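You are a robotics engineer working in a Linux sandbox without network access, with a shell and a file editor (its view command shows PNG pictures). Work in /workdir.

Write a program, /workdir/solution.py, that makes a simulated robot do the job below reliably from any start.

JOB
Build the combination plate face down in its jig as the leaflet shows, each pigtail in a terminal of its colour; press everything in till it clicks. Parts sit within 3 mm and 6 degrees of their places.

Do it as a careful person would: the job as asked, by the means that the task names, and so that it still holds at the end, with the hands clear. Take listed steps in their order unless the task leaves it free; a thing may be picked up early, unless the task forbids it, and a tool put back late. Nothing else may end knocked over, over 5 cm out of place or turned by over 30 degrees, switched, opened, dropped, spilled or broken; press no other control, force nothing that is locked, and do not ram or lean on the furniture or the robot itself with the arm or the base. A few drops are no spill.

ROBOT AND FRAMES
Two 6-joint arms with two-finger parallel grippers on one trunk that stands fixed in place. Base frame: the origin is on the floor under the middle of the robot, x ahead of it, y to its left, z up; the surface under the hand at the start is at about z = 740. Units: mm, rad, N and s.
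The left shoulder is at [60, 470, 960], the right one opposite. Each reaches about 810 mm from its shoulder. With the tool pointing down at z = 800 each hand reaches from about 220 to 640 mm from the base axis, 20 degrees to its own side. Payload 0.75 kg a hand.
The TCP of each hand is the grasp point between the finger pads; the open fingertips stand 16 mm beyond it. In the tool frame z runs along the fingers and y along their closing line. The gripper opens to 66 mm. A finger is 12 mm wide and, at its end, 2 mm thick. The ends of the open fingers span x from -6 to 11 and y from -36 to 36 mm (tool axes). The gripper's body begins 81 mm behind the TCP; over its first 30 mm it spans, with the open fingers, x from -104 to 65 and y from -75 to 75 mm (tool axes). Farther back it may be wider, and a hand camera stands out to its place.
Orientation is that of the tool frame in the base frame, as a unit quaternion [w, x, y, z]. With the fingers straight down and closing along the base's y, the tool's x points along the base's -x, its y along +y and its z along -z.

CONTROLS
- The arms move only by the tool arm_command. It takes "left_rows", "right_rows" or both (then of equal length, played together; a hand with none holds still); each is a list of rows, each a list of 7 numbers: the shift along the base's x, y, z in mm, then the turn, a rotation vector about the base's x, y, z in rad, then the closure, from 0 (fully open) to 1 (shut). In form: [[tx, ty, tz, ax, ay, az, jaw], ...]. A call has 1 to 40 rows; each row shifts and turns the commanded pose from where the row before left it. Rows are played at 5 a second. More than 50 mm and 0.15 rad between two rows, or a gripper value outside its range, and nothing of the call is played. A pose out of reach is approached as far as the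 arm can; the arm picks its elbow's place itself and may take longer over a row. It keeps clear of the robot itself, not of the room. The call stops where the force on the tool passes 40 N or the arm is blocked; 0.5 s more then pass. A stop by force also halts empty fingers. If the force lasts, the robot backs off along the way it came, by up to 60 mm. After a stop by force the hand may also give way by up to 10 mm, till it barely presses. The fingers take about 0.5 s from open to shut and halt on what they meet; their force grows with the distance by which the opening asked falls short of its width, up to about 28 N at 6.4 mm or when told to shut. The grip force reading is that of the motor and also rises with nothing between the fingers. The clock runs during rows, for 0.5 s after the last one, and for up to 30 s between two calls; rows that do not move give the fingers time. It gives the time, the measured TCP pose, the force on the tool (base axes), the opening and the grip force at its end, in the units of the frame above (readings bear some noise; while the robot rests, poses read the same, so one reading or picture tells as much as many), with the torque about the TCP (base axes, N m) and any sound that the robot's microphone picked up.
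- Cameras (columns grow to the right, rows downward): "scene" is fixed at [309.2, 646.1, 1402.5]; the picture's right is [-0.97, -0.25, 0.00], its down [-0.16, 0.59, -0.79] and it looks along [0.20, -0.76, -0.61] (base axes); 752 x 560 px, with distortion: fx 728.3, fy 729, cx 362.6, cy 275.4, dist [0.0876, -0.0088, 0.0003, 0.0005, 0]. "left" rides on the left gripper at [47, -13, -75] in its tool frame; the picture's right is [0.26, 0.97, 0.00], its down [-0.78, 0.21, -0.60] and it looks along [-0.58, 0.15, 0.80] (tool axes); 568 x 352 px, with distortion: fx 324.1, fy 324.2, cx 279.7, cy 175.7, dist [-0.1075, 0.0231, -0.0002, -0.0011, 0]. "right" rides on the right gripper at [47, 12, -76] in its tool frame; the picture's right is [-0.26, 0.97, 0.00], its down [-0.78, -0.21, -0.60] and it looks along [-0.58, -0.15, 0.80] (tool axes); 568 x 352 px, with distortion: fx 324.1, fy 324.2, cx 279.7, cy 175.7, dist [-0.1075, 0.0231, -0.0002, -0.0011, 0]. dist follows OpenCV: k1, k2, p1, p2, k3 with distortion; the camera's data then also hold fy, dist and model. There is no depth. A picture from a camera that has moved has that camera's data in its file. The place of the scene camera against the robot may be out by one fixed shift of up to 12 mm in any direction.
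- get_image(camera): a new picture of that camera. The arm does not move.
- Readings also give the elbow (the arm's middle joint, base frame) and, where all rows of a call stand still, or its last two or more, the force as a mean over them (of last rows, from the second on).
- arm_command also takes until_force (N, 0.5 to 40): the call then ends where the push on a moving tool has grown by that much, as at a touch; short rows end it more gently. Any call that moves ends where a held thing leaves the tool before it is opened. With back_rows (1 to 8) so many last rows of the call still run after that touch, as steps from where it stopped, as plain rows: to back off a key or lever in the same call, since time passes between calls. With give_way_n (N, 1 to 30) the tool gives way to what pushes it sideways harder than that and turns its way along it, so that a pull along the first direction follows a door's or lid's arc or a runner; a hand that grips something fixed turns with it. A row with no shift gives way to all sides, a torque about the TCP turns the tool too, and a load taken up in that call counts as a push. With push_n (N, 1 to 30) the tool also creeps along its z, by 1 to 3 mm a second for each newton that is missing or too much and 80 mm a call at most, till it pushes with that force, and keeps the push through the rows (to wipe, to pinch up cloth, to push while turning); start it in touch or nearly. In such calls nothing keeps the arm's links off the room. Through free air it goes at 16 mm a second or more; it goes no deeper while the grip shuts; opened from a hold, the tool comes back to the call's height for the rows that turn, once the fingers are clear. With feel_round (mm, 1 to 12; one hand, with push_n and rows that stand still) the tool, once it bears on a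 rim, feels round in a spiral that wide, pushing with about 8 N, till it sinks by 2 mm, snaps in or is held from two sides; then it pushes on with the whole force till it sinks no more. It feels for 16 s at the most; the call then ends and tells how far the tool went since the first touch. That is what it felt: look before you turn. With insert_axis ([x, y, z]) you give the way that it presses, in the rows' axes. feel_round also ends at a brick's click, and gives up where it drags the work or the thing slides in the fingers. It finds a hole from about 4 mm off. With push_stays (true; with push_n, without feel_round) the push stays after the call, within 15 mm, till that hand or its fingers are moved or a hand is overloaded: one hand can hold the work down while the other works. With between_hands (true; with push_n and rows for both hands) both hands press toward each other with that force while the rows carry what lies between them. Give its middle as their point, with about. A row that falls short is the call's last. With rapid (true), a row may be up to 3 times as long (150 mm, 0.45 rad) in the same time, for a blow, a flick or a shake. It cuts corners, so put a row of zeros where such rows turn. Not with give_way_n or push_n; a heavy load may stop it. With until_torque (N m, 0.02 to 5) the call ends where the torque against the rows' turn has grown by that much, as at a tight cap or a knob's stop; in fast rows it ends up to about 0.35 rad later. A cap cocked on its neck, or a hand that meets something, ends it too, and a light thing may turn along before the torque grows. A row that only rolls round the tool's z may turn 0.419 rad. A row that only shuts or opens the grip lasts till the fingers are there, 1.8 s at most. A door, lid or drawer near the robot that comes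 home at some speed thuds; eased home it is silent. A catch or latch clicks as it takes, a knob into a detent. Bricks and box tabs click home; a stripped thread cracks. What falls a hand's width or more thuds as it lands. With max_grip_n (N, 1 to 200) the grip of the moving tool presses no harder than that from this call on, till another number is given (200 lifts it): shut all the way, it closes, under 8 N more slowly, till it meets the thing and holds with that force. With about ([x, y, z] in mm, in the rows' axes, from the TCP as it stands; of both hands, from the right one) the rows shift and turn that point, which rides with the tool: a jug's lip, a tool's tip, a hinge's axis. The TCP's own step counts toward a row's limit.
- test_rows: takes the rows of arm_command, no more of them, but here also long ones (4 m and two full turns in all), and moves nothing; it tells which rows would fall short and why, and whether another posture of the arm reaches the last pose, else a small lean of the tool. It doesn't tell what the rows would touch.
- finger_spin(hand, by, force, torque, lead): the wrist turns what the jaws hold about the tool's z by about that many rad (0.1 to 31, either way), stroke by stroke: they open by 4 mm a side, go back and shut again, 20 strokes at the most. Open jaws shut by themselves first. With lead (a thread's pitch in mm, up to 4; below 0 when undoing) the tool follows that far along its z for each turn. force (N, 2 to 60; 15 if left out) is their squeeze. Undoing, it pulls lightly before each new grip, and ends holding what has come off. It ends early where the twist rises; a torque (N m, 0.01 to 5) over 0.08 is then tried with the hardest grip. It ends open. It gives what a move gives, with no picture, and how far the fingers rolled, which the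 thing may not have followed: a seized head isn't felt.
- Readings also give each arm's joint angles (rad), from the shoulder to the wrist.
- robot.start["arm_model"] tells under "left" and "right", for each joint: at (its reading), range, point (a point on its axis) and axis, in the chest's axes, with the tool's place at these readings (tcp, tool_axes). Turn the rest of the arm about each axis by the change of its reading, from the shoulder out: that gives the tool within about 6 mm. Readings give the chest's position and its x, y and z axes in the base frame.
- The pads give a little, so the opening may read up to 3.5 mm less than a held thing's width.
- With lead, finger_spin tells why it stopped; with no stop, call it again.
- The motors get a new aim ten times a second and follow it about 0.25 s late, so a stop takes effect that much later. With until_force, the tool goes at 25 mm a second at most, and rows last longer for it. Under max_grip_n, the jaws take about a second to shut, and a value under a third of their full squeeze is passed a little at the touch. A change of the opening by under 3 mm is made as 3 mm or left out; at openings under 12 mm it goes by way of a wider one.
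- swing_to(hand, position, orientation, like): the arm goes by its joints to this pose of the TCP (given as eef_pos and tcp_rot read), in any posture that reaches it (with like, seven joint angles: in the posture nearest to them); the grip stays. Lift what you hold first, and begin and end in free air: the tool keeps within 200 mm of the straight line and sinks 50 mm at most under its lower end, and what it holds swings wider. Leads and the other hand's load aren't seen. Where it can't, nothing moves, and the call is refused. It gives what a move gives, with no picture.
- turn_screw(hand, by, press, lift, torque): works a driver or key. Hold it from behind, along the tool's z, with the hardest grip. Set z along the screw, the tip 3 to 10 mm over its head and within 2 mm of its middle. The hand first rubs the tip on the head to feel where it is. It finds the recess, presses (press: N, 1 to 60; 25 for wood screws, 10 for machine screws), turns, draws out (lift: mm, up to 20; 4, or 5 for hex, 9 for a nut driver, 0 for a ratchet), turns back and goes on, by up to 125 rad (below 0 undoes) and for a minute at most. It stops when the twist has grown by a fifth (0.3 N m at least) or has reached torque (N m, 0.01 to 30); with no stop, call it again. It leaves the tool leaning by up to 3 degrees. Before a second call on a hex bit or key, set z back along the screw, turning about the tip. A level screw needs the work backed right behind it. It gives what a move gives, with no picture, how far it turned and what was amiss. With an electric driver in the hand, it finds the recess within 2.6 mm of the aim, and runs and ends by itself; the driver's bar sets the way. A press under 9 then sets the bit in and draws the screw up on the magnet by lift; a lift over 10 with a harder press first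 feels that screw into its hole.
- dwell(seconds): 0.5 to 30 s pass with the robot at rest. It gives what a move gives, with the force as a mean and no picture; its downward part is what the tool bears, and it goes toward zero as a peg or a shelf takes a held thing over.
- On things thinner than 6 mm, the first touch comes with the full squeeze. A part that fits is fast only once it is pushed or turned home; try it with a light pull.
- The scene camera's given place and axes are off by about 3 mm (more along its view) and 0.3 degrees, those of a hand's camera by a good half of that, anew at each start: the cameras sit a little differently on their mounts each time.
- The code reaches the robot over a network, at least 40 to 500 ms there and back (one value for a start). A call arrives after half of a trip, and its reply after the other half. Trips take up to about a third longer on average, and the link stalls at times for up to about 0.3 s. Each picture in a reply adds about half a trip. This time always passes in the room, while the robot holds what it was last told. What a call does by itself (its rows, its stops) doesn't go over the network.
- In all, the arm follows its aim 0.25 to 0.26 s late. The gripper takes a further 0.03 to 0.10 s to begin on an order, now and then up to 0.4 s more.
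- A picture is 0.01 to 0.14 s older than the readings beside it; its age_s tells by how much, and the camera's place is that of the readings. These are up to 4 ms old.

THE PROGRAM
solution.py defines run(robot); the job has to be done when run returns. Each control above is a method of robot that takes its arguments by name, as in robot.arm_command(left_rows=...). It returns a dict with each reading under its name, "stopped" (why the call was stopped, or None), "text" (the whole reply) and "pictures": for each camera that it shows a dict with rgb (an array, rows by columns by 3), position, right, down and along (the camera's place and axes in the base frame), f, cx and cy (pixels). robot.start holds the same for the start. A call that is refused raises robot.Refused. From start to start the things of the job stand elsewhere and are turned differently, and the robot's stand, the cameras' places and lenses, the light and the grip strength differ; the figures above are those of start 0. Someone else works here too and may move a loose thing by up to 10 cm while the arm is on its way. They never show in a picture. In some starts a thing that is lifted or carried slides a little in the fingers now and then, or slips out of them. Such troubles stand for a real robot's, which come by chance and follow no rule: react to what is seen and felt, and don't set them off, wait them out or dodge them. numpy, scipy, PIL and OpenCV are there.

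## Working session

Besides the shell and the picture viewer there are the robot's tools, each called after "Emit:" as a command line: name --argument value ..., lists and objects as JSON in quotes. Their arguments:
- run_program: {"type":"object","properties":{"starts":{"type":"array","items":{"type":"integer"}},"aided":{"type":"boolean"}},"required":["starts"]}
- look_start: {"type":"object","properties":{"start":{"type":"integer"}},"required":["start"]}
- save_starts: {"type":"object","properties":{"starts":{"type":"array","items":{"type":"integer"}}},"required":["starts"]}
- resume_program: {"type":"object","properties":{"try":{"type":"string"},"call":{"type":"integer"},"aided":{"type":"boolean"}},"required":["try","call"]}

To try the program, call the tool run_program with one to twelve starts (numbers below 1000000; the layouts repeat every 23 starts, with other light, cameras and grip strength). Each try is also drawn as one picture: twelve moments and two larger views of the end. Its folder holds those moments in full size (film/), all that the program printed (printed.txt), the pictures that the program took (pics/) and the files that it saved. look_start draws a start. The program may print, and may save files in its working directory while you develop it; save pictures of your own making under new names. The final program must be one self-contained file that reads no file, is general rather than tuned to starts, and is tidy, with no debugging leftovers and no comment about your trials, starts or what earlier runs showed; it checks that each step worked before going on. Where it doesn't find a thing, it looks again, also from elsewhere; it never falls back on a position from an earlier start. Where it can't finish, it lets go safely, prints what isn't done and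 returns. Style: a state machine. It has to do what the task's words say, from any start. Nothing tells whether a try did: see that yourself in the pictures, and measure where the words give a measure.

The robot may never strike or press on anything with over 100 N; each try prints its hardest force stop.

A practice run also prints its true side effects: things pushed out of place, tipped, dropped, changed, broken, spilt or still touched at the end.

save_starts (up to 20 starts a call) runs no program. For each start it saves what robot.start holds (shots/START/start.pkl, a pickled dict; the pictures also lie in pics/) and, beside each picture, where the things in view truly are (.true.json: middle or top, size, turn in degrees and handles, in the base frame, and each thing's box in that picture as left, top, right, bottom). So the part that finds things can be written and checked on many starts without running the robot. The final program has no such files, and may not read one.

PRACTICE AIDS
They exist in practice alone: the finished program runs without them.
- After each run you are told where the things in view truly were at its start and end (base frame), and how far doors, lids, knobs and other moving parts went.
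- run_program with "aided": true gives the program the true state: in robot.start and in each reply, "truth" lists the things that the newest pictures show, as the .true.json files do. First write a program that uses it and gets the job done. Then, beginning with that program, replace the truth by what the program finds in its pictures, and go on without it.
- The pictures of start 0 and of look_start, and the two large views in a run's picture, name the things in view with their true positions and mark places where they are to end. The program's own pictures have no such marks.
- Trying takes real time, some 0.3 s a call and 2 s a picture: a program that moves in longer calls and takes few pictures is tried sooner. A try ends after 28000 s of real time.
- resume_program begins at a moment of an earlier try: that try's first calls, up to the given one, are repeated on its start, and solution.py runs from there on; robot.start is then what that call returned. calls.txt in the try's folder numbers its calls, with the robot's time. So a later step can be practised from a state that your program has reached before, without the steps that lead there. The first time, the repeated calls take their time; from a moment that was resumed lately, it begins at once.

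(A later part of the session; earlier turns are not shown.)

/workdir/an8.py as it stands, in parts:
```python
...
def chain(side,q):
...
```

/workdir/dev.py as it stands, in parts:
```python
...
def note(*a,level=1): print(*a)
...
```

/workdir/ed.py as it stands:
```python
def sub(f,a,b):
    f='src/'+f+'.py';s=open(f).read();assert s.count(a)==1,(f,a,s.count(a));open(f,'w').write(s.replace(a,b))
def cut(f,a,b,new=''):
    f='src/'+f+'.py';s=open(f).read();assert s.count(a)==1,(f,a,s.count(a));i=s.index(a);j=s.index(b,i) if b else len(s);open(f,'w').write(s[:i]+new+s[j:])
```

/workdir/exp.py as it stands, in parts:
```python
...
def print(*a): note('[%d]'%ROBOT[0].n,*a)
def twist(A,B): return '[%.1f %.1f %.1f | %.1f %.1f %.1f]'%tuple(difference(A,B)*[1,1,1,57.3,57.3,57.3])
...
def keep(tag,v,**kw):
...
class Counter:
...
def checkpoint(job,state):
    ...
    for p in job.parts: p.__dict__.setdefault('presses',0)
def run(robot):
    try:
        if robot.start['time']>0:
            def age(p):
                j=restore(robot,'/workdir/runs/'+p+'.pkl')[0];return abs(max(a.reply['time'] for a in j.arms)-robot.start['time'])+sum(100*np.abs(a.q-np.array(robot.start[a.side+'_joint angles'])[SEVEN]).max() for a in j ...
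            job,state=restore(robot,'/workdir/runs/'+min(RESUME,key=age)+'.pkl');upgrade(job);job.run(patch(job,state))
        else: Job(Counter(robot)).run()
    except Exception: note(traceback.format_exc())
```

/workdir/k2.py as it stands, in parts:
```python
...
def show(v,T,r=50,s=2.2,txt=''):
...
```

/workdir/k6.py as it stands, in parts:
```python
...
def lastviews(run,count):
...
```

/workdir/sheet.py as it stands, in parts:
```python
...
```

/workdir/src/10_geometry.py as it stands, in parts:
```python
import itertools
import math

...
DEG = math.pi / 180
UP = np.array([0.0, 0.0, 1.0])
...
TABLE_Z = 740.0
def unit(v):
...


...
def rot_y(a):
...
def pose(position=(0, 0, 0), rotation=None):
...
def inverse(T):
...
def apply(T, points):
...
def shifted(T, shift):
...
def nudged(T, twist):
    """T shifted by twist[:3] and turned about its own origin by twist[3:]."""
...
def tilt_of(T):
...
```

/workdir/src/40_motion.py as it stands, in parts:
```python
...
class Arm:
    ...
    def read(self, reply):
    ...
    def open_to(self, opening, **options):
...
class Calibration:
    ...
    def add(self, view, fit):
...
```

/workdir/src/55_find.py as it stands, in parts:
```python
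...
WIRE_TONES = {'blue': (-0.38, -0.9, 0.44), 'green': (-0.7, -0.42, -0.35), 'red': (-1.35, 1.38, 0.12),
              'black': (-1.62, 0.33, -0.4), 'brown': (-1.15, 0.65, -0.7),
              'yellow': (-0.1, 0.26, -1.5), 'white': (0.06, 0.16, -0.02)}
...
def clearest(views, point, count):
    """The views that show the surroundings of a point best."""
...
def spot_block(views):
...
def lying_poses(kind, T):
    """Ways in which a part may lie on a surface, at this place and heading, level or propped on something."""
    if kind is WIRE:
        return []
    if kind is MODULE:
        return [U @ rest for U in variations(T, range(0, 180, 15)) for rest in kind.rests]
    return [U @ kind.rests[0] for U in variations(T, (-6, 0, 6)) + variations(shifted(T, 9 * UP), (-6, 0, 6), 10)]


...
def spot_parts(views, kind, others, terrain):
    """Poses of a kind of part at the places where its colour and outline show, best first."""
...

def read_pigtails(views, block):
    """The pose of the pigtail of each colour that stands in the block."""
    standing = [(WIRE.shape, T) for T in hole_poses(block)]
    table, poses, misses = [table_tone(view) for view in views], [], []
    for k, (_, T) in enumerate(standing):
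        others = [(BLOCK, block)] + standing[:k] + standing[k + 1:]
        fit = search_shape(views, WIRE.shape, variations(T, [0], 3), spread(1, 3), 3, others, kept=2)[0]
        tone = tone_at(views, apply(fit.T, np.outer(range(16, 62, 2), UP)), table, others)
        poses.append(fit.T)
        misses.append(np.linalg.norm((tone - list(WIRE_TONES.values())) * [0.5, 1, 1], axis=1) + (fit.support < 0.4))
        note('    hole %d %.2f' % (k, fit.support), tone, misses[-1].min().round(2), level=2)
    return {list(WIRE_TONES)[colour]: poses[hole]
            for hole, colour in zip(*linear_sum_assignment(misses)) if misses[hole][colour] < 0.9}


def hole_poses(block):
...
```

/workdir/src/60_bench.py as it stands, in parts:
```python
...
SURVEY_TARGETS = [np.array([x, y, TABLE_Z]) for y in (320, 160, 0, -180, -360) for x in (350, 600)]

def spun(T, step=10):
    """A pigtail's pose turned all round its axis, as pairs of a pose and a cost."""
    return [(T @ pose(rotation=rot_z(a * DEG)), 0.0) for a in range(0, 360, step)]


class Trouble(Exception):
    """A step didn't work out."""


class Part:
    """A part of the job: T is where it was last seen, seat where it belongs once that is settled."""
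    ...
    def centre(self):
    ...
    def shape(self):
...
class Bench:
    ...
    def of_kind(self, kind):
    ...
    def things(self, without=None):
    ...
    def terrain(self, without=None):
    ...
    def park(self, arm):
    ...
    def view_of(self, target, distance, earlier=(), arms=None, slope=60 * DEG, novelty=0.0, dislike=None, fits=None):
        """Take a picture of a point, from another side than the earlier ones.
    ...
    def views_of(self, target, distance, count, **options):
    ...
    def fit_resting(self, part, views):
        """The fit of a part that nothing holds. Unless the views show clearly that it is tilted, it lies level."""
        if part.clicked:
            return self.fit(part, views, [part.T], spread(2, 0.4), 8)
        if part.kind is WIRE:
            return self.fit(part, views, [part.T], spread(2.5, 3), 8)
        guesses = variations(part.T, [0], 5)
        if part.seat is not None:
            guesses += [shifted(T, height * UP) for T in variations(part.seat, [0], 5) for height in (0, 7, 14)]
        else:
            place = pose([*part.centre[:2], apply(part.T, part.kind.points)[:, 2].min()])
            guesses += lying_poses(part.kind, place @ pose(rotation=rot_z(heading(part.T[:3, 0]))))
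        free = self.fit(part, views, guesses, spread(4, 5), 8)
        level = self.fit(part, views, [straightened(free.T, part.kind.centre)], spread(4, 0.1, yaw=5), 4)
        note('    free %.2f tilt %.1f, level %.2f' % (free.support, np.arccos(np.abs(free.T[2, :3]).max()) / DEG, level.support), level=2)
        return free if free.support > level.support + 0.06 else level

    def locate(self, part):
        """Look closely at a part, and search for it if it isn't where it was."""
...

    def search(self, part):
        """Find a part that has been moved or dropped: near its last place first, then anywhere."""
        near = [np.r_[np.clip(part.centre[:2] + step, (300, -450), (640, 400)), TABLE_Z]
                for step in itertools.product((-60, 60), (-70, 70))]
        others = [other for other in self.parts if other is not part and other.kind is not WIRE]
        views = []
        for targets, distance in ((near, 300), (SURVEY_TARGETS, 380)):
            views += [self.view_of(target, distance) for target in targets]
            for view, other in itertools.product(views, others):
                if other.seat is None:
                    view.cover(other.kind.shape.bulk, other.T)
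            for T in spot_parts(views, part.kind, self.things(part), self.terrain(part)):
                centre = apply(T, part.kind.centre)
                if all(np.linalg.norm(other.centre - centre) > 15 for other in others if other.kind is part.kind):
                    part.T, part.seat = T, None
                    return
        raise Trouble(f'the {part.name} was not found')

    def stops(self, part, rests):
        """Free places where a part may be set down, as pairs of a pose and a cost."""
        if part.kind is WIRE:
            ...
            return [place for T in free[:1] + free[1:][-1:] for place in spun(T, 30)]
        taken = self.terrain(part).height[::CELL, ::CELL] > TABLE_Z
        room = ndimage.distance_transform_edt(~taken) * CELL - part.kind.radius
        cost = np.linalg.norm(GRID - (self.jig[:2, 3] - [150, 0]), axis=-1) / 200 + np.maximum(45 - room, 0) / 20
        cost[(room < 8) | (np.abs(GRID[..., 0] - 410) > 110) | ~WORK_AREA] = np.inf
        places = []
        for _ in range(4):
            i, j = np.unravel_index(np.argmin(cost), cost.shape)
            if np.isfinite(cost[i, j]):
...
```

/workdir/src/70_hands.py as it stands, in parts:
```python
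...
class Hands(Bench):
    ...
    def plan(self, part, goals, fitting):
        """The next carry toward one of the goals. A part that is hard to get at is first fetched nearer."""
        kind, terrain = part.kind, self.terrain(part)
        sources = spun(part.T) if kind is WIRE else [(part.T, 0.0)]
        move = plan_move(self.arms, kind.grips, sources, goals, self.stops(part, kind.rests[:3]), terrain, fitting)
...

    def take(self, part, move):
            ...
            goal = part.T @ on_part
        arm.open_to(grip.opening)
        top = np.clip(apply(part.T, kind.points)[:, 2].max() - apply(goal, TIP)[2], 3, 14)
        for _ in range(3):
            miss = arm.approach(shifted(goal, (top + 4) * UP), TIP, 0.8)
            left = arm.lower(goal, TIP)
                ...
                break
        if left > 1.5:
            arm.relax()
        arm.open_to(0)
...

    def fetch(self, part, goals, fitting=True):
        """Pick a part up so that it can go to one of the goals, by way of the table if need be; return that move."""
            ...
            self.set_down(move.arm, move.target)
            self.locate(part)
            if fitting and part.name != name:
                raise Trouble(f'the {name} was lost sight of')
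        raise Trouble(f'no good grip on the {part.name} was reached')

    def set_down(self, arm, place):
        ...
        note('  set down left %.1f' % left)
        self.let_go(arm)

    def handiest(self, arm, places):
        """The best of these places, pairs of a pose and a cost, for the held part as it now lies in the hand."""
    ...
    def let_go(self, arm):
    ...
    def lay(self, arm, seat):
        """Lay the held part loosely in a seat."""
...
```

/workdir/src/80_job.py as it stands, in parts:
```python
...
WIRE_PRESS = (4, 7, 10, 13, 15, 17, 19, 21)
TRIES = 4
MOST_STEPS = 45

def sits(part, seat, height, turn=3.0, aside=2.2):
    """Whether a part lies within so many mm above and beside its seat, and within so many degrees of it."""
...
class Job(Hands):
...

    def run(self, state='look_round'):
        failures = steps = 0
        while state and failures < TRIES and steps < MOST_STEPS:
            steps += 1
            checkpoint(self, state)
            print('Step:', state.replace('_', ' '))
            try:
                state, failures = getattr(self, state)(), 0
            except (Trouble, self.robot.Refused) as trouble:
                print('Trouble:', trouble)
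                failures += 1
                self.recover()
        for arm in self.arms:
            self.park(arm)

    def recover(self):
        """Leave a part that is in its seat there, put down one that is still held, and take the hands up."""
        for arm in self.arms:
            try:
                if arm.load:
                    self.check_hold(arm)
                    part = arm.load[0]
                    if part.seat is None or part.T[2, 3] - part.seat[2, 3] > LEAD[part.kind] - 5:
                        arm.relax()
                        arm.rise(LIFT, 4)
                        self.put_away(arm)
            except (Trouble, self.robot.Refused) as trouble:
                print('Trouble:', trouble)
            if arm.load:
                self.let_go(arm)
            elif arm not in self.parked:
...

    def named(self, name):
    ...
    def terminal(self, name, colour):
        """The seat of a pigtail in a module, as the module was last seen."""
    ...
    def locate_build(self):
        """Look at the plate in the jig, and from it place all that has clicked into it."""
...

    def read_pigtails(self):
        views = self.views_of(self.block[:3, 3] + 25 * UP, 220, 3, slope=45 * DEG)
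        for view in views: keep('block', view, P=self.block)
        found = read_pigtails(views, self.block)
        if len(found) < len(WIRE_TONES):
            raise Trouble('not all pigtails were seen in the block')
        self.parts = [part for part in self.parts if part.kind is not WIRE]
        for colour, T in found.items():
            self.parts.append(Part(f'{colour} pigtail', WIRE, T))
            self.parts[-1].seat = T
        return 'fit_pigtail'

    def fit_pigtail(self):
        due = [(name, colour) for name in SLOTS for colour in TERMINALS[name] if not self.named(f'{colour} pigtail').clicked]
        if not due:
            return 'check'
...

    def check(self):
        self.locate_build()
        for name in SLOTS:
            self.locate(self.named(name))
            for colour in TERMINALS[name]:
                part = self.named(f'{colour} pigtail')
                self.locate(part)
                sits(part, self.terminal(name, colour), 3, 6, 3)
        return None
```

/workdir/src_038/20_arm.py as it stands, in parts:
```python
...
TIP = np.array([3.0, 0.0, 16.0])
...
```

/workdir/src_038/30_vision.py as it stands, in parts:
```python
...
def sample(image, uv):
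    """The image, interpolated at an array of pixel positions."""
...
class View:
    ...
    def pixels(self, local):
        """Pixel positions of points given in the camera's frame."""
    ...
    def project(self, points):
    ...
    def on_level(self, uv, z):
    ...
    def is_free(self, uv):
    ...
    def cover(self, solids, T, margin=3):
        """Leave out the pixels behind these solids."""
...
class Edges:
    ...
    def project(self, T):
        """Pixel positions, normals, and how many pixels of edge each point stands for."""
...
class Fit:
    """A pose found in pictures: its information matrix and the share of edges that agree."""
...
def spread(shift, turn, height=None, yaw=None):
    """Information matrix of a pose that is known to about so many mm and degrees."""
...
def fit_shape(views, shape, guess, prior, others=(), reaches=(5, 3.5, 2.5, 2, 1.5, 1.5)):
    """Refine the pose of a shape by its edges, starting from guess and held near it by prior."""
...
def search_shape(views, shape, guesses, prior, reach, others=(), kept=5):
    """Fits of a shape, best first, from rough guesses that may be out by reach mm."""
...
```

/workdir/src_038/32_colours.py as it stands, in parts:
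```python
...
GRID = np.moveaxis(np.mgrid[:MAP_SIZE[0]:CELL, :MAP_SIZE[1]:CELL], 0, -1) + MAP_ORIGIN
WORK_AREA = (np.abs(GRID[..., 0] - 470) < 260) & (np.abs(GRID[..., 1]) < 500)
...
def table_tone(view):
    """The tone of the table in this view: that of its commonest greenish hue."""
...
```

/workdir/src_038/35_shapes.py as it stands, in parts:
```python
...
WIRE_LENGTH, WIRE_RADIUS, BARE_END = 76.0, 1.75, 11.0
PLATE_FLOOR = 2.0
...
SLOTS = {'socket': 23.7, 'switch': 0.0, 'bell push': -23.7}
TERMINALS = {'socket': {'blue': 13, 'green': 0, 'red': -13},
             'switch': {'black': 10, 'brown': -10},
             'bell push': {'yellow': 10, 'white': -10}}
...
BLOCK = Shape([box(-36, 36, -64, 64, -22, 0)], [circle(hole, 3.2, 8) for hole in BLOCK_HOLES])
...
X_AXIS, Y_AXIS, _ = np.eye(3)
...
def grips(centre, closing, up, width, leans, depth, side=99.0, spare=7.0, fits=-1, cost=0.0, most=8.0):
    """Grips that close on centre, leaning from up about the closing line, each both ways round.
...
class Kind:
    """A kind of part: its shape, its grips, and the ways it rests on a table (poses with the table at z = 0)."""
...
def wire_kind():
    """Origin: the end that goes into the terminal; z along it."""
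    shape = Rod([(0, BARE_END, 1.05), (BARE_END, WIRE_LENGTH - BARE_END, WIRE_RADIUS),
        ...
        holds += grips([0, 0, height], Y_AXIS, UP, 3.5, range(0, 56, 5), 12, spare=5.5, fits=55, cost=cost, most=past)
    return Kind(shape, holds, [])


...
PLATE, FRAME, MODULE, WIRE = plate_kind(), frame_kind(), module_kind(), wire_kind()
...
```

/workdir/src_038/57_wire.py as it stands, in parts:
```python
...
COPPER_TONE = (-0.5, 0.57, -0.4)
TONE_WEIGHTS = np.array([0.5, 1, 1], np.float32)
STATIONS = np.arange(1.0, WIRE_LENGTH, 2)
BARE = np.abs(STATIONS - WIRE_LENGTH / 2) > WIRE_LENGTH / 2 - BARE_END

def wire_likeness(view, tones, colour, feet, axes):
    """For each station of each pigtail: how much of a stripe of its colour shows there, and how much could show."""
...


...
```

View /workdir/o.png

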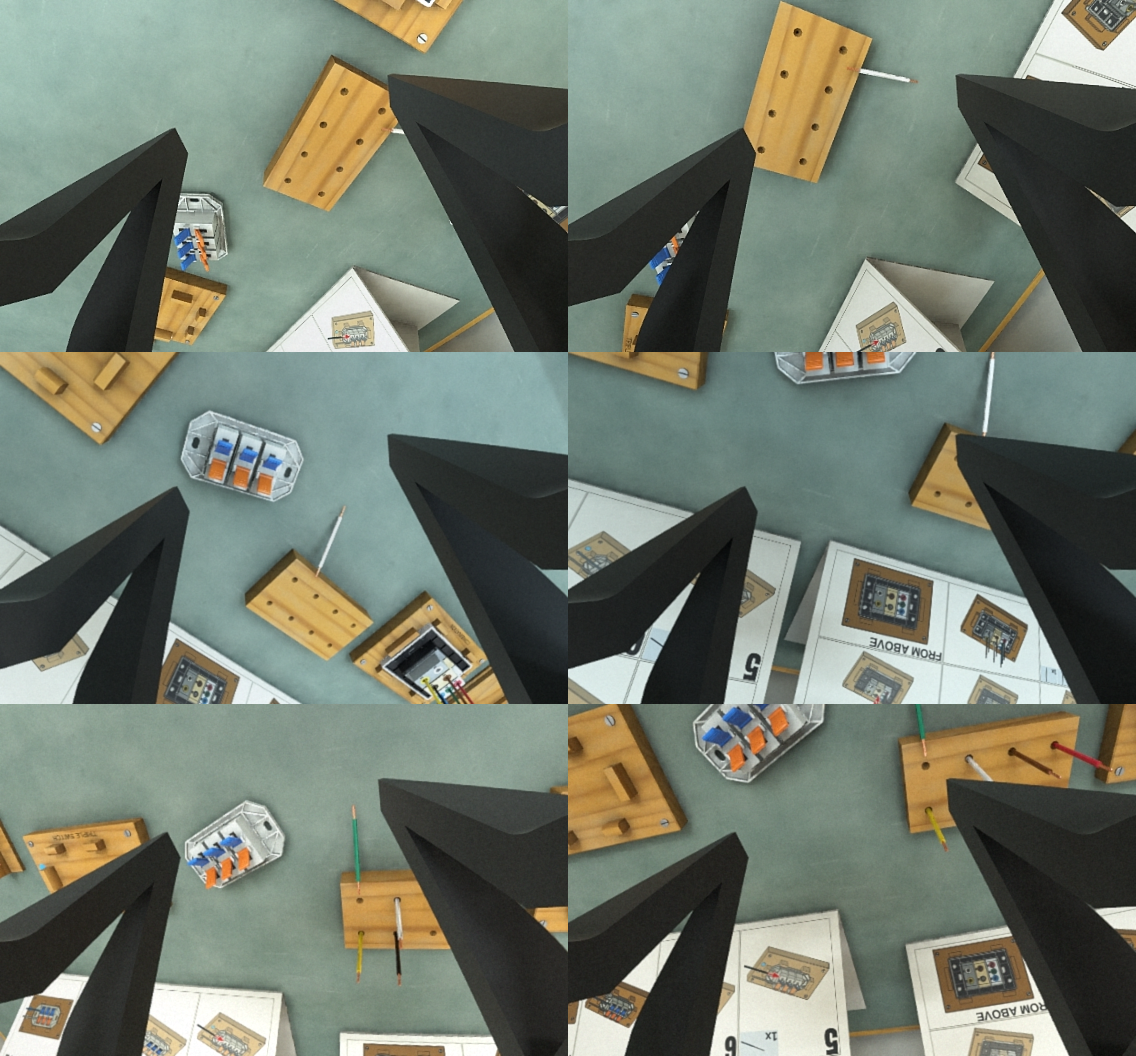

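```bash
cd /workdir; python - <<'E'
from ed import *
cut('57_wire',"def wire_likeness(",None,'''def wire_tones(view):
    return ((view.tones(0.4) - table_tone(view)) * TONE_WEIGHTS).astype(np.float32)


def wire_likeness(view, tones, colour, feet, axes):
    """For each station of each pigtail: how much of a stripe of its colour shows there, and how much could show."""
    into = inverse(view.T)
    light = np.outer(1 - np.abs(axes[:, 2]), LYING_TONE)[:, None]
    feet, axes = apply(into, feet), axes @ into[:3, :3].T
    centres = feet[:, None] + STATIONS[:, None] * axes[:, None]
    across = unit(np.cross(axes, feet))[:, None] * np.where(BARE, 2.6, 3.3)[:, None]
    uv = view.pixels(np.stack([centres, centres - across, centres + across]))
    middle, left, right = sample(tones, uv)
    stripe = np.minimum(np.square(middle - left).sum(-1), np.square(middle - right).sum(-1))
    wanted = (np.where(BARE[:, None], COPPER_TONE, WIRE_TONES[colour]) + light) * TONE_WEIGHTS
    seen = view.is_free(uv[0]) * (centres[..., 2] > 20) * np.linalg.norm(np.gradient(uv[0], axis=1), axis=-1) / 3
    return seen * stripe / (stripe + 0.02) * np.exp(-np.square(middle - wanted).sum(-1) / 0.25), seen


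def fit_wire(views, colour, guess, prior, others=()):
    """The pose near guess at which a pigtail of this colour shows best, by a random search that narrows."""
    pictures = [(view, wire_tones(view)) for view in views]
    random, covariance = np.random.default_rng(0), np.linalg.inv(prior)
    twists = np.zeros((50, 6))
    for width, children in ((1.5, 120), (0.8, 40), (0.4, 20), (0.2, 20), (0.1, 20), (0.05, 10)):
        parents = np.repeat(twists, children, 0)
        twists = np.vstack([twists, parents + width * random.multivariate_normal(np.zeros(6), covariance, len(parents))])
        feet, axes = guess[:3, 3] + twists[:, :3], Rotation.from_rotvec(twists[:, 3:]).apply(guess[:3, 2].copy())
        likeness, seen = sum(np.sum(wire_likeness(*picture, colour, feet, axes), -1) for picture in pictures)
        strain = ((twists @ prior) * twists).sum(1)
        best = np.argsort(np.sqrt(strain) + 0.05 * strain + 0.15 * seen - likeness)[:50]
        twists = twists[best]
    T = nudged(guess, twists[:10].mean(0))
    along = np.r_[T[:3, 2], 0, 0, 0] / 0.2
    fit = fit_shape(views, WIRE.shape, T, spread(0.7, 1.0) + np.outer(along, along), others, (2, 1.5, 1.5))
    return Fit(fit.T, fit.information, likeness[best[0]] / max(seen[best[0]], 1), seen[best[0]])


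def wire_pose(foot, axis):
    """The pose of a pigtail that isn't upright, with its y axis level."""
    level = unit(np.cross(UP, axis))
    return pose(foot, np.c_[np.cross(level, axis), level, axis])


def wire_guesses(view, colour, count=4, draws=8000):
    """Poses of a fallen pigtail that would explain the stripes of its colour in one view."""
    tones, random = wire_tones(view), np.random.default_rng(0)
    around = np.stack([ndimage.median_filter(tones[..., k], 11) for k in range(3)], -1)
    wanted = np.add(WIRE_TONES[colour], LYING_TONE) * TONE_WEIGHTS
    stripe = np.square(tones - around).sum(-1)
    chance = (view.free * stripe / (stripe + 0.05) * np.exp(-np.square(tones - wanted).sum(-1) / 0.15)).ravel() ** 2
    rows, columns = np.unravel_index(random.choice(chance.size, draws, p=chance / chance.sum(dtype=float)), stripe.shape)
    points = view.on_level(np.c_[columns, rows], TABLE_Z + random.uniform(2, 30, (draws, 1)))
    axes = unit(random.normal(size=(draws, 3)) * [1, 1, 0.2])
    feet = points - axes * random.uniform(BARE_END, WIRE_LENGTH - BARE_END, (draws, 1))
    likeness, seen = np.sum(wire_likeness(view, tones, colour, feet, axes), -1)
    merit, guesses = np.where(np.abs(points[:, 0] - 470) < 280, likeness - 0.15 * seen, -np.inf), []
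    for _ in range(count):
        best = np.argmax(merit)
        guesses += [wire_pose(feet[best], axes[best])] if merit[best] > 1.5 else []
        merit[np.linalg.norm(points - points[best], axis=1) < 50] = -np.inf
    return guesses


def spot_wires(views, colour, others):
    """Poses of fallen pigtails of a colour, best first. Their bare ends tell them from other stripes."""
    found = []
    for guess in itertools.chain(*(wire_guesses(view, colour) for view in views)):
        near = clearest(views, apply(guess, WIRE.centre), 4)
        fit = fit_wire(near, colour, guess, spread(8, 8), others)
        fit = fit_wire(near, colour, fit.T, spread(4, 4), others)
        likeness, seen = sum(np.array(wire_likeness(view, wire_tones(view), colour, fit.T[None, :3, 3], fit.T[None, :3, 2]))[:, 0]
                             for view in near)
        ends = apply(fit.T, np.outer([0, WIRE_LENGTH], UP))[:, 2] - TABLE_Z
        note('    wire', apply(fit.T, WIRE.centre).round(), ends.round(), '%.2f n%d bare %.1f' % (fit.support, fit.count, likeness[BARE].sum()), level=2)
        if fit.support > 0.3 and -5 < ends.min() < 60:
            found.append(((likeness - 0.2 * seen).sum() + 3 * likeness[BARE].sum(), fit.T))
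    return [T for merit, T in sorted(found, key=lambda entry: -entry[0]) if merit > 8]
''')
sub('57_wire',"TONE_WEIGHTS = ","LYING_TONE = (0.45, 0.0, 0.0)\nTONE_WEIGHTS = ")
E
cat > k7.py <<'E'
from k6 import *
import dev,time
for run,col,true in (('038_start1','white',(639,-173,755)),('038_start7','white',(512,-311,752)),('038_start11','green',(518,-364,753))):
    J,vs=lastviews(run,4);part=J.named(col+' pigtail');L=[]
    for v in vs:
        for p in J.of_kind(WIRE):
            if p is not part: v.cover(WIRE.shape.bulk,p.T,2)
        v.cover([s for s in PLATE.shape.bulk if s[:,2].max()>3],J.named('plate').T)
    dev.note=lambda *a,**k:L.append(' '.join(map(str,a[1:])))
    t=time.time();Ts=spot_wires(vs,col,J.things(part));print(run,true,len(L),'%.0fs'%(time.time()-t),[apply(T,WIRE.centre).round() for T in Ts]);print('\n'.join(L[:9]))
    if Ts:
        v=clearest(vs,apply(Ts[0],WIRE.centre),1)[0];print('tone',np.median(sample(v.tones(.4)-table_tone(v).astype(np.float32),v.project(apply(Ts[0],np.outer(range(14,62,2),UP)))),0),WIRE_TONES[col])
E
python k7.py
```

```text
038_start1 (639, -173, 755) 16 15s [array([ 645., -176.,  756.]), array([ 645., -176.,  757.]), array([ 645., -175.,  757.]), array([ 646., -175.,  757.]), array([ 617., -200.,  767.])]
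[ 520. -402.  758.] [ 4. 32.] 0.41 n20 bare 0.1
[ 494. -322.  763.] [ 8. 37.] 0.33 n16 bare 0.0
[ 556. -618.  765.] [25. 25.] 0.35 n14 bare 0.0
[ 534. -437.  746.] [8. 4.] 0.28 n14 bare 0.0
[ 617. -200.  767.] [18. 35.] 0.36 n82 bare 6.9
[ 645. -175.  757.] [ 6. 28.] 0.65 n56 bare 5.3
[555. -15. 747.] [-20.  34.] 0.46 n36 bare 0.1
[644. 114. 779.] [12. 66.] 0.52 n15 bare 0.7
[ 645. -176.  757.] [28.  5.] 0.66 n56 bare 5.6
tone [0.51 0.14 0.07] (0.06, 0.16, -0.02)
038_start7 (512, -311, 752) 16 17s [array([ 517., -315.,  753.]), array([ 517., -315.,  753.]), array([ 517., -315.,  753.]), array([ 517., -315.,  753.]), array([ 517., -315.,  754.]), array([ 517., -315.,  753.]), array([ 517., -315.,  753.]), array([ 536., -435.,  773.]), array([ 542., -422.,  745.]), array([ 622., -233.,  758.]), array([ 540., -417.,  747.]), array([ 511., -447.,  768.]), array([ 582., -205.,  760.]), array([ 542., -423.,  747.])]
[ 517. -315.  754.] [ 7. 21.] 0.69 n93 bare 7.2
[ 517. -315.  753.] [ 3. 23.] 0.71 n82 bare 5.1
[ 542. -423.  747.] [-1. 16.] 0.42 n99 bare 1.8
[ 511. -447.  768.] [35. 20.] 0.34 n63 bare 0.1
[ 517. -315.  753.] [22.  3.] 0.71 n93 bare 7.8
[ 542. -422.  745.] [5. 6.] 0.41 n98 bare 2.2
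[ 517. -315.  753.] [ 2. 24.] 0.70 n93 bare 7.8
[ 582. -205.  760.] [23. 17.] 0.44 n74 bare 4.2
[ 517. -315.  753.] [21.  4.] 0.70 n92 bare 7.6
tone [0.32 0.17 0.03] (0.06, 0.16, -0.02)
038_start11 (518, -364, 753) 6 9s [array([ 516., -364.,  756.]), array([ 516., -364.,  756.]), array([ 516., -364.,  756.]), array([ 516., -364.,  756.]), array([ 516., -363.,  757.])]
[ 516. -364.  756.] [26.  7.] 0.51 n94 bare 10.4
[ 516. -364.  756.] [27.  5.] 0.52 n94 bare 10.2
[ 516. -364.  756.] [27.  4.] 0.52 n94 bare 10.3
[ 516. -363.  757.] [ 7. 26.] 0.51 n94 bare 9.8
[ 516. -364.  756.] [26.  6.] 0.51 n93 bare 10.3
[538. -75. 759.] [21. 17.] 0.49 n4 bare 0.0
tone [ 0.01 -0.72 -0.14] (-0.7, -0.42, -0.35)
```

```bash
cd /workdir; python - <<'E'
from ed import *
sub('57_wire',"LYING_TONE = (0.45, 0.0, 0.0)","LYING_TONE = (0.55, -0.1, 0.1)")
sub('57_wire',"fit.support > 0.3 and","fit.support > 0.4 and")
sub('57_wire',"(likeness - 0.2 * seen).sum() + 3 * likeness[BARE].sum()","(likeness - 0.35 * seen).sum() + 2 * likeness[BARE].sum()")
sub('55_find',"""    if kind is WIRE:
        return []
""","")
sub('35_shapes',"""    return Kind(shape, holds, [])""","""    for height in (43, 55):
        holds += grips([0, 0, height], Y_AXIS, UP, 3.5, range(35, 91, 5), 12, 0.0, spare=5.5, cost=2.0)
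    return Kind(shape, holds, [rot_y(90 * DEG)])""")
sub('35_shapes','''    """Origin: the end that goes into the terminal; z along it."""''','''    """Origin: the end that goes into the terminal; z along it. The shallow grips are for one that has fallen."""''')
sub('60_bench','''class Trouble(''','''def either_end(T):
    """All the poses that a pigtail may be taken to have, as pairs of a pose and a cost."""
    if tilt_of(T) < 15 * DEG:
        return spun(T)
    return spun(wire_pose(T[:3, 3], T[:3, 2])) + spun(wire_pose(apply(T, WIRE_LENGTH * UP), -T[:3, 2]))


class Trouble(''')
cut('60_bench',"    def search(","        taken = self.terrain",'''    def read_block(self):
        """Find the block again and the pigtails that stand in it; return their colours."""
        for _ in range(2):
            views = self.views_of(self.block[:3, 3] + 25 * UP, 220, 3, slope=45 * DEG)
            for view in views: keep('block', view, P=self.block)
            fit = search_shape(views, BLOCK, [self.block], spread(3, 0.2, 0.5, 3), 6)[0]
            note('  block %.2f' % fit.support, twist(fit.T, self.block))
            if fit.support > 0.45:
                break
            self.block = spot_block([self.view_of(target, 380) for target in SURVEY_TARGETS])
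        else:
            raise Trouble('the block with the pigtails was not found')
        self.block, found = fit.T, read_pigtails(views, fit.T)
        for part in self.of_kind(WIRE):
            if part.colour in found and not part.clicked:
                part.T = found[part.colour]
        return found

    def spot(self, part, views):
        """Poses in which a lost part may lie, best first."""
        others = [other for other in self.parts if other is not part]
        for view, other in itertools.product(views, others):
            if other.kind is WIRE or other.seat is None:
                view.cover(other.shape.bulk, other.T, 2)
            elif other.kind is PLATE and part.kind is WIRE:
                view.cover([solid for solid in other.shape.bulk if solid[:, 2].max() > PLATE_FLOOR], other.T)
        if part.kind is WIRE:
            return spot_wires(views, part.colour, self.things(part))
        return [T for T in spot_parts(views, part.kind, self.things(part), self.terrain(part))
                if all(np.linalg.norm(other.centre - apply(T, part.kind.centre)) > 15
                       for other in others if other.kind is part.kind)]

    def search(self, part):
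        """Find a part that has been moved or dropped: near its last place first, then anywhere."""
        if part.kind is WIRE and part.colour in self.read_block():
            return
        near = [np.r_[np.clip(part.centre[:2] + step, (300, -450), (640, 400)), TABLE_Z]
                for step in itertools.product((-60, 60), (-70, 70))]
        views = []
        for targets, distance in ((near, 300), (SURVEY_TARGETS, 380), (WIDER_TARGETS, 280)):
            views += [self.view_of(target, distance) for target in targets]
            for view in views[-len(targets):]: keep('search', view, P=part.T)
            poses = self.spot(part, views)
            if poses:
                part.T, part.seat = poses[0], None
                return
        raise Trouble(f'the {part.name} was not found')

    def stops(self, part, rests):
        """Free places where a part may be set down, as pairs of a pose and a cost."""
        places = []
        if part.kind is WIRE:
            others = [other.centre for other in self.parts if other is not part]
            free = [T for T in hole_poses(self.block) if np.linalg.norm(apply(T, WIRE.centre) - others, axis=1).min() > 15]
            places = [place for T in free for place in spun(T, 30)]
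''')
sub('60_bench','''        cost[(room < 8) | (np.abs(GRID[..., 0] - 410) > 110) | ~WORK_AREA] = np.inf
        places = []
''','''        cost[(room < 8) | (np.abs(GRID[..., 0] - 410) > 110) | ~WORK_AREA] = np.inf
        cost += 5 * (part.kind is WIRE)
''')
sub('60_bench',"\n\n\ndef spun(","\nWIDER_TARGETS = [np.array([x, y, TABLE_Z]) for y in (400, 240, 80, -90, -270, -440) for x in (280, 470, 650)]\n\n\ndef spun(")
sub('70_hands',"sources = spun(part.T) if kind is WIRE","sources = either_end(part.T) if kind is WIRE")
sub('70_hands','''        arm.open_to(grip.opening)
        top =''','''        arm.open_to(grip.opening)
        shallow = kind is WIRE and not grip.fits
        goal = shifted(goal, -3.5 * shallow * UP)
        top =''')
sub('70_hands',"shifted(goal, (top + 4) * UP), TIP, 0.8)","shifted(goal, (top + 4 + 4 * shallow) * UP), TIP, 0.8)")
sub('70_hands',"        if left > 1.5:\n","        if left > 1.5 or shallow:\n")
sub('70_hands','''        if part.kind is WIRE:
            self.lay(arm, place)''','''        if part.kind is WIRE and tilt_of(place) < 15 * DEG:
            self.lay(arm, place)''')
cut('80_job',"    def read_pigtails(","    def fit_pigtail(",'''    def read_pigtails(self):
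        found = {}
        for _ in range(3):
            if len(found) < len(WIRE_TONES):
                found = self.read_block()
        if not found:
            raise Trouble('no pigtails were seen in the block')
        spare = [part.T for part in self.of_kind(WIRE)
                 if all(np.linalg.norm(part.T[:3, 3] - T[:3, 3]) > 10 for T in found.values())]
        self.parts = [part for part in self.parts if part.kind is not WIRE]
        self.parts += [Part(f'{colour} pigtail', WIRE, found[colour] if colour in found else spare.pop())
                       for colour in WIRE_TONES]
        return 'fit_pigtail'

''')
cut('80_job',"    def check(",None,'''    def check(self):
        """Look once more at the finished work; a pigtail that is missing from its terminal is fitted again."""
        self.locate_build()
        pigtails = self.of_kind(WIRE)
        views = self.views_of(np.mean([part.centre for part in pigtails], 0), 190, 4, slope=40 * DEG)
        for part in pigtails:
            fit = fit_wire(views, part.colour, part.seat, spread(1, 1), self.around(part))
            note('  check', part.name, '%.2f n%d' % (fit.support, fit.count), twist(fit.T, part.seat))
            part.clicked = fit.support > 0.12
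        return None if all(part.clicked for part in pigtails) else 'fit_pigtail'
''')
sub('80_job','''        self.locate(part)
        arm = self.fetch(part, spun(seat)).arm''','''        self.locate(part)
        if part.presses and sits(part, seat, 3):
            part.clicked = True
            return 'fit_pigtail'
        arm = self.fetch(part, spun(seat)).arm''')
sub('80_job','''        self.let_go(arm)
        part.clicked, part.T, part.seat = True, seat, seat
        return 'fit_pigtail\'''','''        self.let_go(arm)
        part.clicked, part.T, part.seat, part.presses = True, seat, seat, 1
        return 'fit_pigtail\'''')
cut('80_job',"    def run(","    def recover(",'''    def run(self, state='look_round'):
        """Go from state to state; a state that fails is tried again, but not for ever."""
        troubles = Counter()
        for _ in range(MOST_STEPS):
            checkpoint(self, state)
            print('Step:', state.replace('_', ' '))
            try:
                state = getattr(self, state)()
            except (Trouble, self.robot.Refused) as trouble:
                print('Trouble:', trouble)
                troubles[state, len(self.undone())] += 1
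                self.recover()
            if not state or max(troubles.values(), default=0) >= TRIES:
                break
        self.withdraw()
        print('Not done: ' + ', '.join(self.undone()) if self.undone() else 'The plate is built.')

    def undone(self):
        """The names of the parts that have not clicked in yet."""
        names = ['plate', 'frame', *SLOTS, *(f'{colour} pigtail' for colour in WIRE_TONES)]
        return [name for name in names if not (self.named(name) and self.named(name).clicked)]

    def withdraw(self):
        for arm in self.arms:
            try:
                self.park(arm)
            except (Trouble, self.robot.Refused) as trouble:
                print('Trouble:', trouble)

''')
sub('80_job',"TRIES = 4\nMOST_STEPS = 45","TRIES = 6\nMOST_STEPS = 60")
s=open('exp.py').read().replace('Counter','Counted');open('exp.py','w').write(s)
E
head -20 src/10_geometry.py; sed -i 's/^import math$/import math\nfrom collections import Counter/' src/10_geometry.py; cat > res.py <<'E'
RESUME=['038_start11/ck967','038_start7/ck1615','038_start1/ck1605','038_start12/ck1722']
E
./build.sh exp.py res.py; cat > k8.py <<'E'
from k6 import *
import dev,time
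for run,col in (('038_start1','white'),('038_start7','white'),('038_start11','green')):
    J,vs=lastviews(run,4);part=J.named(col+' pigtail')
    dev.note=lambda *a,**k:None if k else print(*a)
    part.T=J.spot(part,vs)[0];seat=J.terminal([n for n in SLOTS if col in TERMINALS[n]][0],col);t=time.time()
    print(run,part.centre)
    try: m=J.plan(part,spun(seat),True);print(m.grip.centre,m.grip.fits,'%.0fs'%(time.time()-t))
    except Trouble as e: print(e)
E
python k8.py
```

```text
import itertools
import math

import cv2
import numpy as np
from scipy import ndimage
from scipy.optimize import linear_sum_assignment
from scipy.spatial import ConvexHull
from scipy.spatial.transform import Rotation

# ---------------------------------------------------------------------------
# Geometry. Poses are 4 x 4 matrices, lengths mm, angles rad.
# ---------------------------------------------------------------------------

DEG = math.pi / 180
UP = np.array([0.0, 0.0, 1.0])
DOWN = np.diag([-1.0, 1.0, -1.0])
HALF_TURN = np.diag([-1.0, -1.0, 1.0, 1.0])
TABLE_Z = 740.0
Traceback (most recent call last):
  File "/workdir/k8.py", line 6, in <module>
    part.T=J.spot(part,vs)[0];seat=J.terminal([n for n in SLOTS if col in TERMINALS[n]][0],col);t=time.time()
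           ~~~~~~~~~~~~~~~^^^
IndexError: list index out of range
```

```bash
cd /workdir && wc -l src/*.py && cat k8.py && cat src/57_wire.py
```

```text
   207 src/10_geometry.py
   122 src/20_arm.py
   209 src/30_vision.py
    66 src/32_colours.py
   165 src/35_shapes.py
   265 src/40_motion.py
   162 src/50_plan.py
   191 src/55_find.py
    91 src/57_wire.py
   311 src/60_bench.py
   279 src/70_hands.py
   271 src/80_job.py
  2339 total
from k6 import *
import dev,time
for run,col in (('038_start1','white'),('038_start7','white'),('038_start11','green')):
    J,vs=lastviews(run,4);part=J.named(col+' pigtail')
    dev.note=lambda *a,**k:None if k else print(*a)
    part.T=J.spot(part,vs)[0];seat=J.terminal([n for n in SLOTS if col in TERMINALS[n]][0],col);t=time.time()
    print(run,part.centre)
    try: m=J.plan(part,spun(seat),True);print(m.grip.centre,m.grip.fits,'%.0fs'%(time.time()-t))
    except Trouble as e: print(e)


# ---------------------------------------------------------------------------
# Finding a pigtail by its colours: it is too thin to be found by its edges alone.
# ---------------------------------------------------------------------------

COPPER_TONE = (-0.5, 0.57, -0.4)
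LYING_TONE = (0.55, -0.1, 0.1)
TONE_WEIGHTS = np.array([0.5, 1, 1], np.float32)
STATIONS = np.arange(1.0, WIRE_LENGTH, 2)
BARE = np.abs(STATIONS - WIRE_LENGTH / 2) > WIRE_LENGTH / 2 - BARE_END


def wire_tones(view):
    return ((view.tones(0.4) - table_tone(view)) * TONE_WEIGHTS).astype(np.float32)


def wire_likeness(view, tones, colour, feet, axes):
    """For each station of each pigtail: how much of a stripe of its colour shows there, and how much could show."""
    into = inverse(view.T)
    light = np.outer(1 - np.abs(axes[:, 2]), LYING_TONE)[:, None]
    feet, axes = apply(into, feet), axes @ into[:3, :3].T
    centres = feet[:, None] + STATIONS[:, None] * axes[:, None]
    across = unit(np.cross(axes, feet))[:, None] * np.where(BARE, 2.6, 3.3)[:, None]
    uv = view.pixels(np.stack([centres, centres - across, centres + across]))
    middle, left, right = sample(tones, uv)
    stripe = np.minimum(np.square(middle - left).sum(-1), np.square(middle - right).sum(-1))
    wanted = (np.where(BARE[:, None], COPPER_TONE, WIRE_TONES[colour]) + light) * TONE_WEIGHTS
    seen = view.is_free(uv[0]) * (centres[..., 2] > 20) * np.linalg.norm(np.gradient(uv[0], axis=1), axis=-1) / 3
    return seen * stripe / (stripe + 0.02) * np.exp(-np.square(middle - wanted).sum(-1) / 0.25), seen


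def fit_wire(views, colour, guess, prior, others=()):
    """The pose near guess at which a pigtail of this colour shows best, by a random search that narrows."""
    pictures = [(view, wire_tones(view)) for view in views]
    random, covariance = np.random.default_rng(0), np.linalg.inv(prior)
    twists = np.zeros((50, 6))
    for width, children in ((1.5, 120), (0.8, 40), (0.4, 20), (0.2, 20), (0.1, 20), (0.05, 10)):
        parents = np.repeat(twists, children, 0)
        twists = np.vstack([twists, parents + width * random.multivariate_normal(np.zeros(6), covariance, len(parents))])
        feet, axes = guess[:3, 3] + twists[:, :3], Rotation.from_rotvec(twists[:, 3:]).apply(guess[:3, 2].copy())
        likeness, seen = sum(np.sum(wire_likeness(*picture, colour, feet, axes), -1) for picture in pictures)
        strain = ((twists @ prior) * twists).sum(1)
        best = np.argsort(np.sqrt(strain) + 0.05 * strain + 0.15 * seen - likeness)[:50]
        twists = twists[best]
    T = nudged(guess, twists[:10].mean(0))
    along = np.r_[T[:3, 2], 0, 0, 0] / 0.2
    fit = fit_shape(views, WIRE.shape, T, spread(0.7, 1.0) + np.outer(along, along), others, (2, 1.5, 1.5))
    return Fit(fit.T, fit.information, likeness[best[0]] / max(seen[best[0]], 1), seen[best[0]])


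def wire_pose(foot, axis):
    """The pose of a pigtail that isn't upright, with its y axis level."""
    level = unit(np.cross(UP, axis))
    return pose(foot, np.c_[np.cross(level, axis), level, axis])


def wire_guesses(view, colour, count=4, draws=8000):
    """Poses of a fallen pigtail that would explain the stripes of its colour in one view."""
    tones, random = wire_tones(view), np.random.default_rng(0)
    around = np.stack([ndimage.median_filter(tones[..., k], 11) for k in range(3)], -1)
    wanted = np.add(WIRE_TONES[colour], LYING_TONE) * TONE_WEIGHTS
    stripe = np.square(tones - around).sum(-1)
    chance = (view.free * stripe / (stripe + 0.05) * np.exp(-np.square(tones - wanted).sum(-1) / 0.15)).ravel() ** 2
    rows, columns = np.unravel_index(random.choice(chance.size, draws, p=chance / chance.sum(dtype=float)), stripe.shape)
    points = view.on_level(np.c_[columns, rows], TABLE_Z + random.uniform(2, 30, (draws, 1)))
    axes = unit(random.normal(size=(draws, 3)) * [1, 1, 0.2])
    feet = points - axes * random.uniform(BARE_END, WIRE_LENGTH - BARE_END, (draws, 1))
    likeness, seen = np.sum(wire_likeness(view, tones, colour, feet, axes), -1)
    merit, guesses = np.where(np.abs(points[:, 0] - 470) < 280, likeness - 0.15 * seen, -np.inf), []
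    for _ in range(count):
        best = np.argmax(merit)
        guesses += [wire_pose(feet[best], axes[best])] if merit[best] > 1.5 else []
        merit[np.linalg.norm(points - points[best], axis=1) < 50] = -np.inf
    return guesses


def spot_wires(views, colour, others):
    """Poses of fallen pigtails of a colour, best first. Their bare ends tell them from other stripes."""
    found = []
    for guess in itertools.chain(*(wire_guesses(view, colour) for view in views)):
        near = clearest(views, apply(guess, WIRE.centre), 4)
        fit = fit_wire(near, colour, guess, spread(8, 8), others)
        fit = fit_wire(near, colour, fit.T, spread(4, 4), others)
        likeness, seen = sum(np.array(wire_likeness(view, wire_tones(view), colour, fit.T[None, :3, 3], fit.T[None, :3, 2]))[:, 0]
                             for view in near)
        ends = apply(fit.T, np.outer([0, WIRE_LENGTH], UP))[:, 2] - TABLE_Z
        note('    wire', apply(fit.T, WIRE.centre).round(), ends.round(), '%.2f n%d bare %.1f' % (fit.support, fit.count, likeness[BARE].sum()), level=2)
        if fit.support > 0.4 and -5 < ends.min() < 60:
            found.append(((likeness - 0.35 * seen).sum() + 2 * likeness[BARE].sum(), fit.T))
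    return [T for merit, T in sorted(found, key=lambda entry: -entry[0]) if merit > 8]
```

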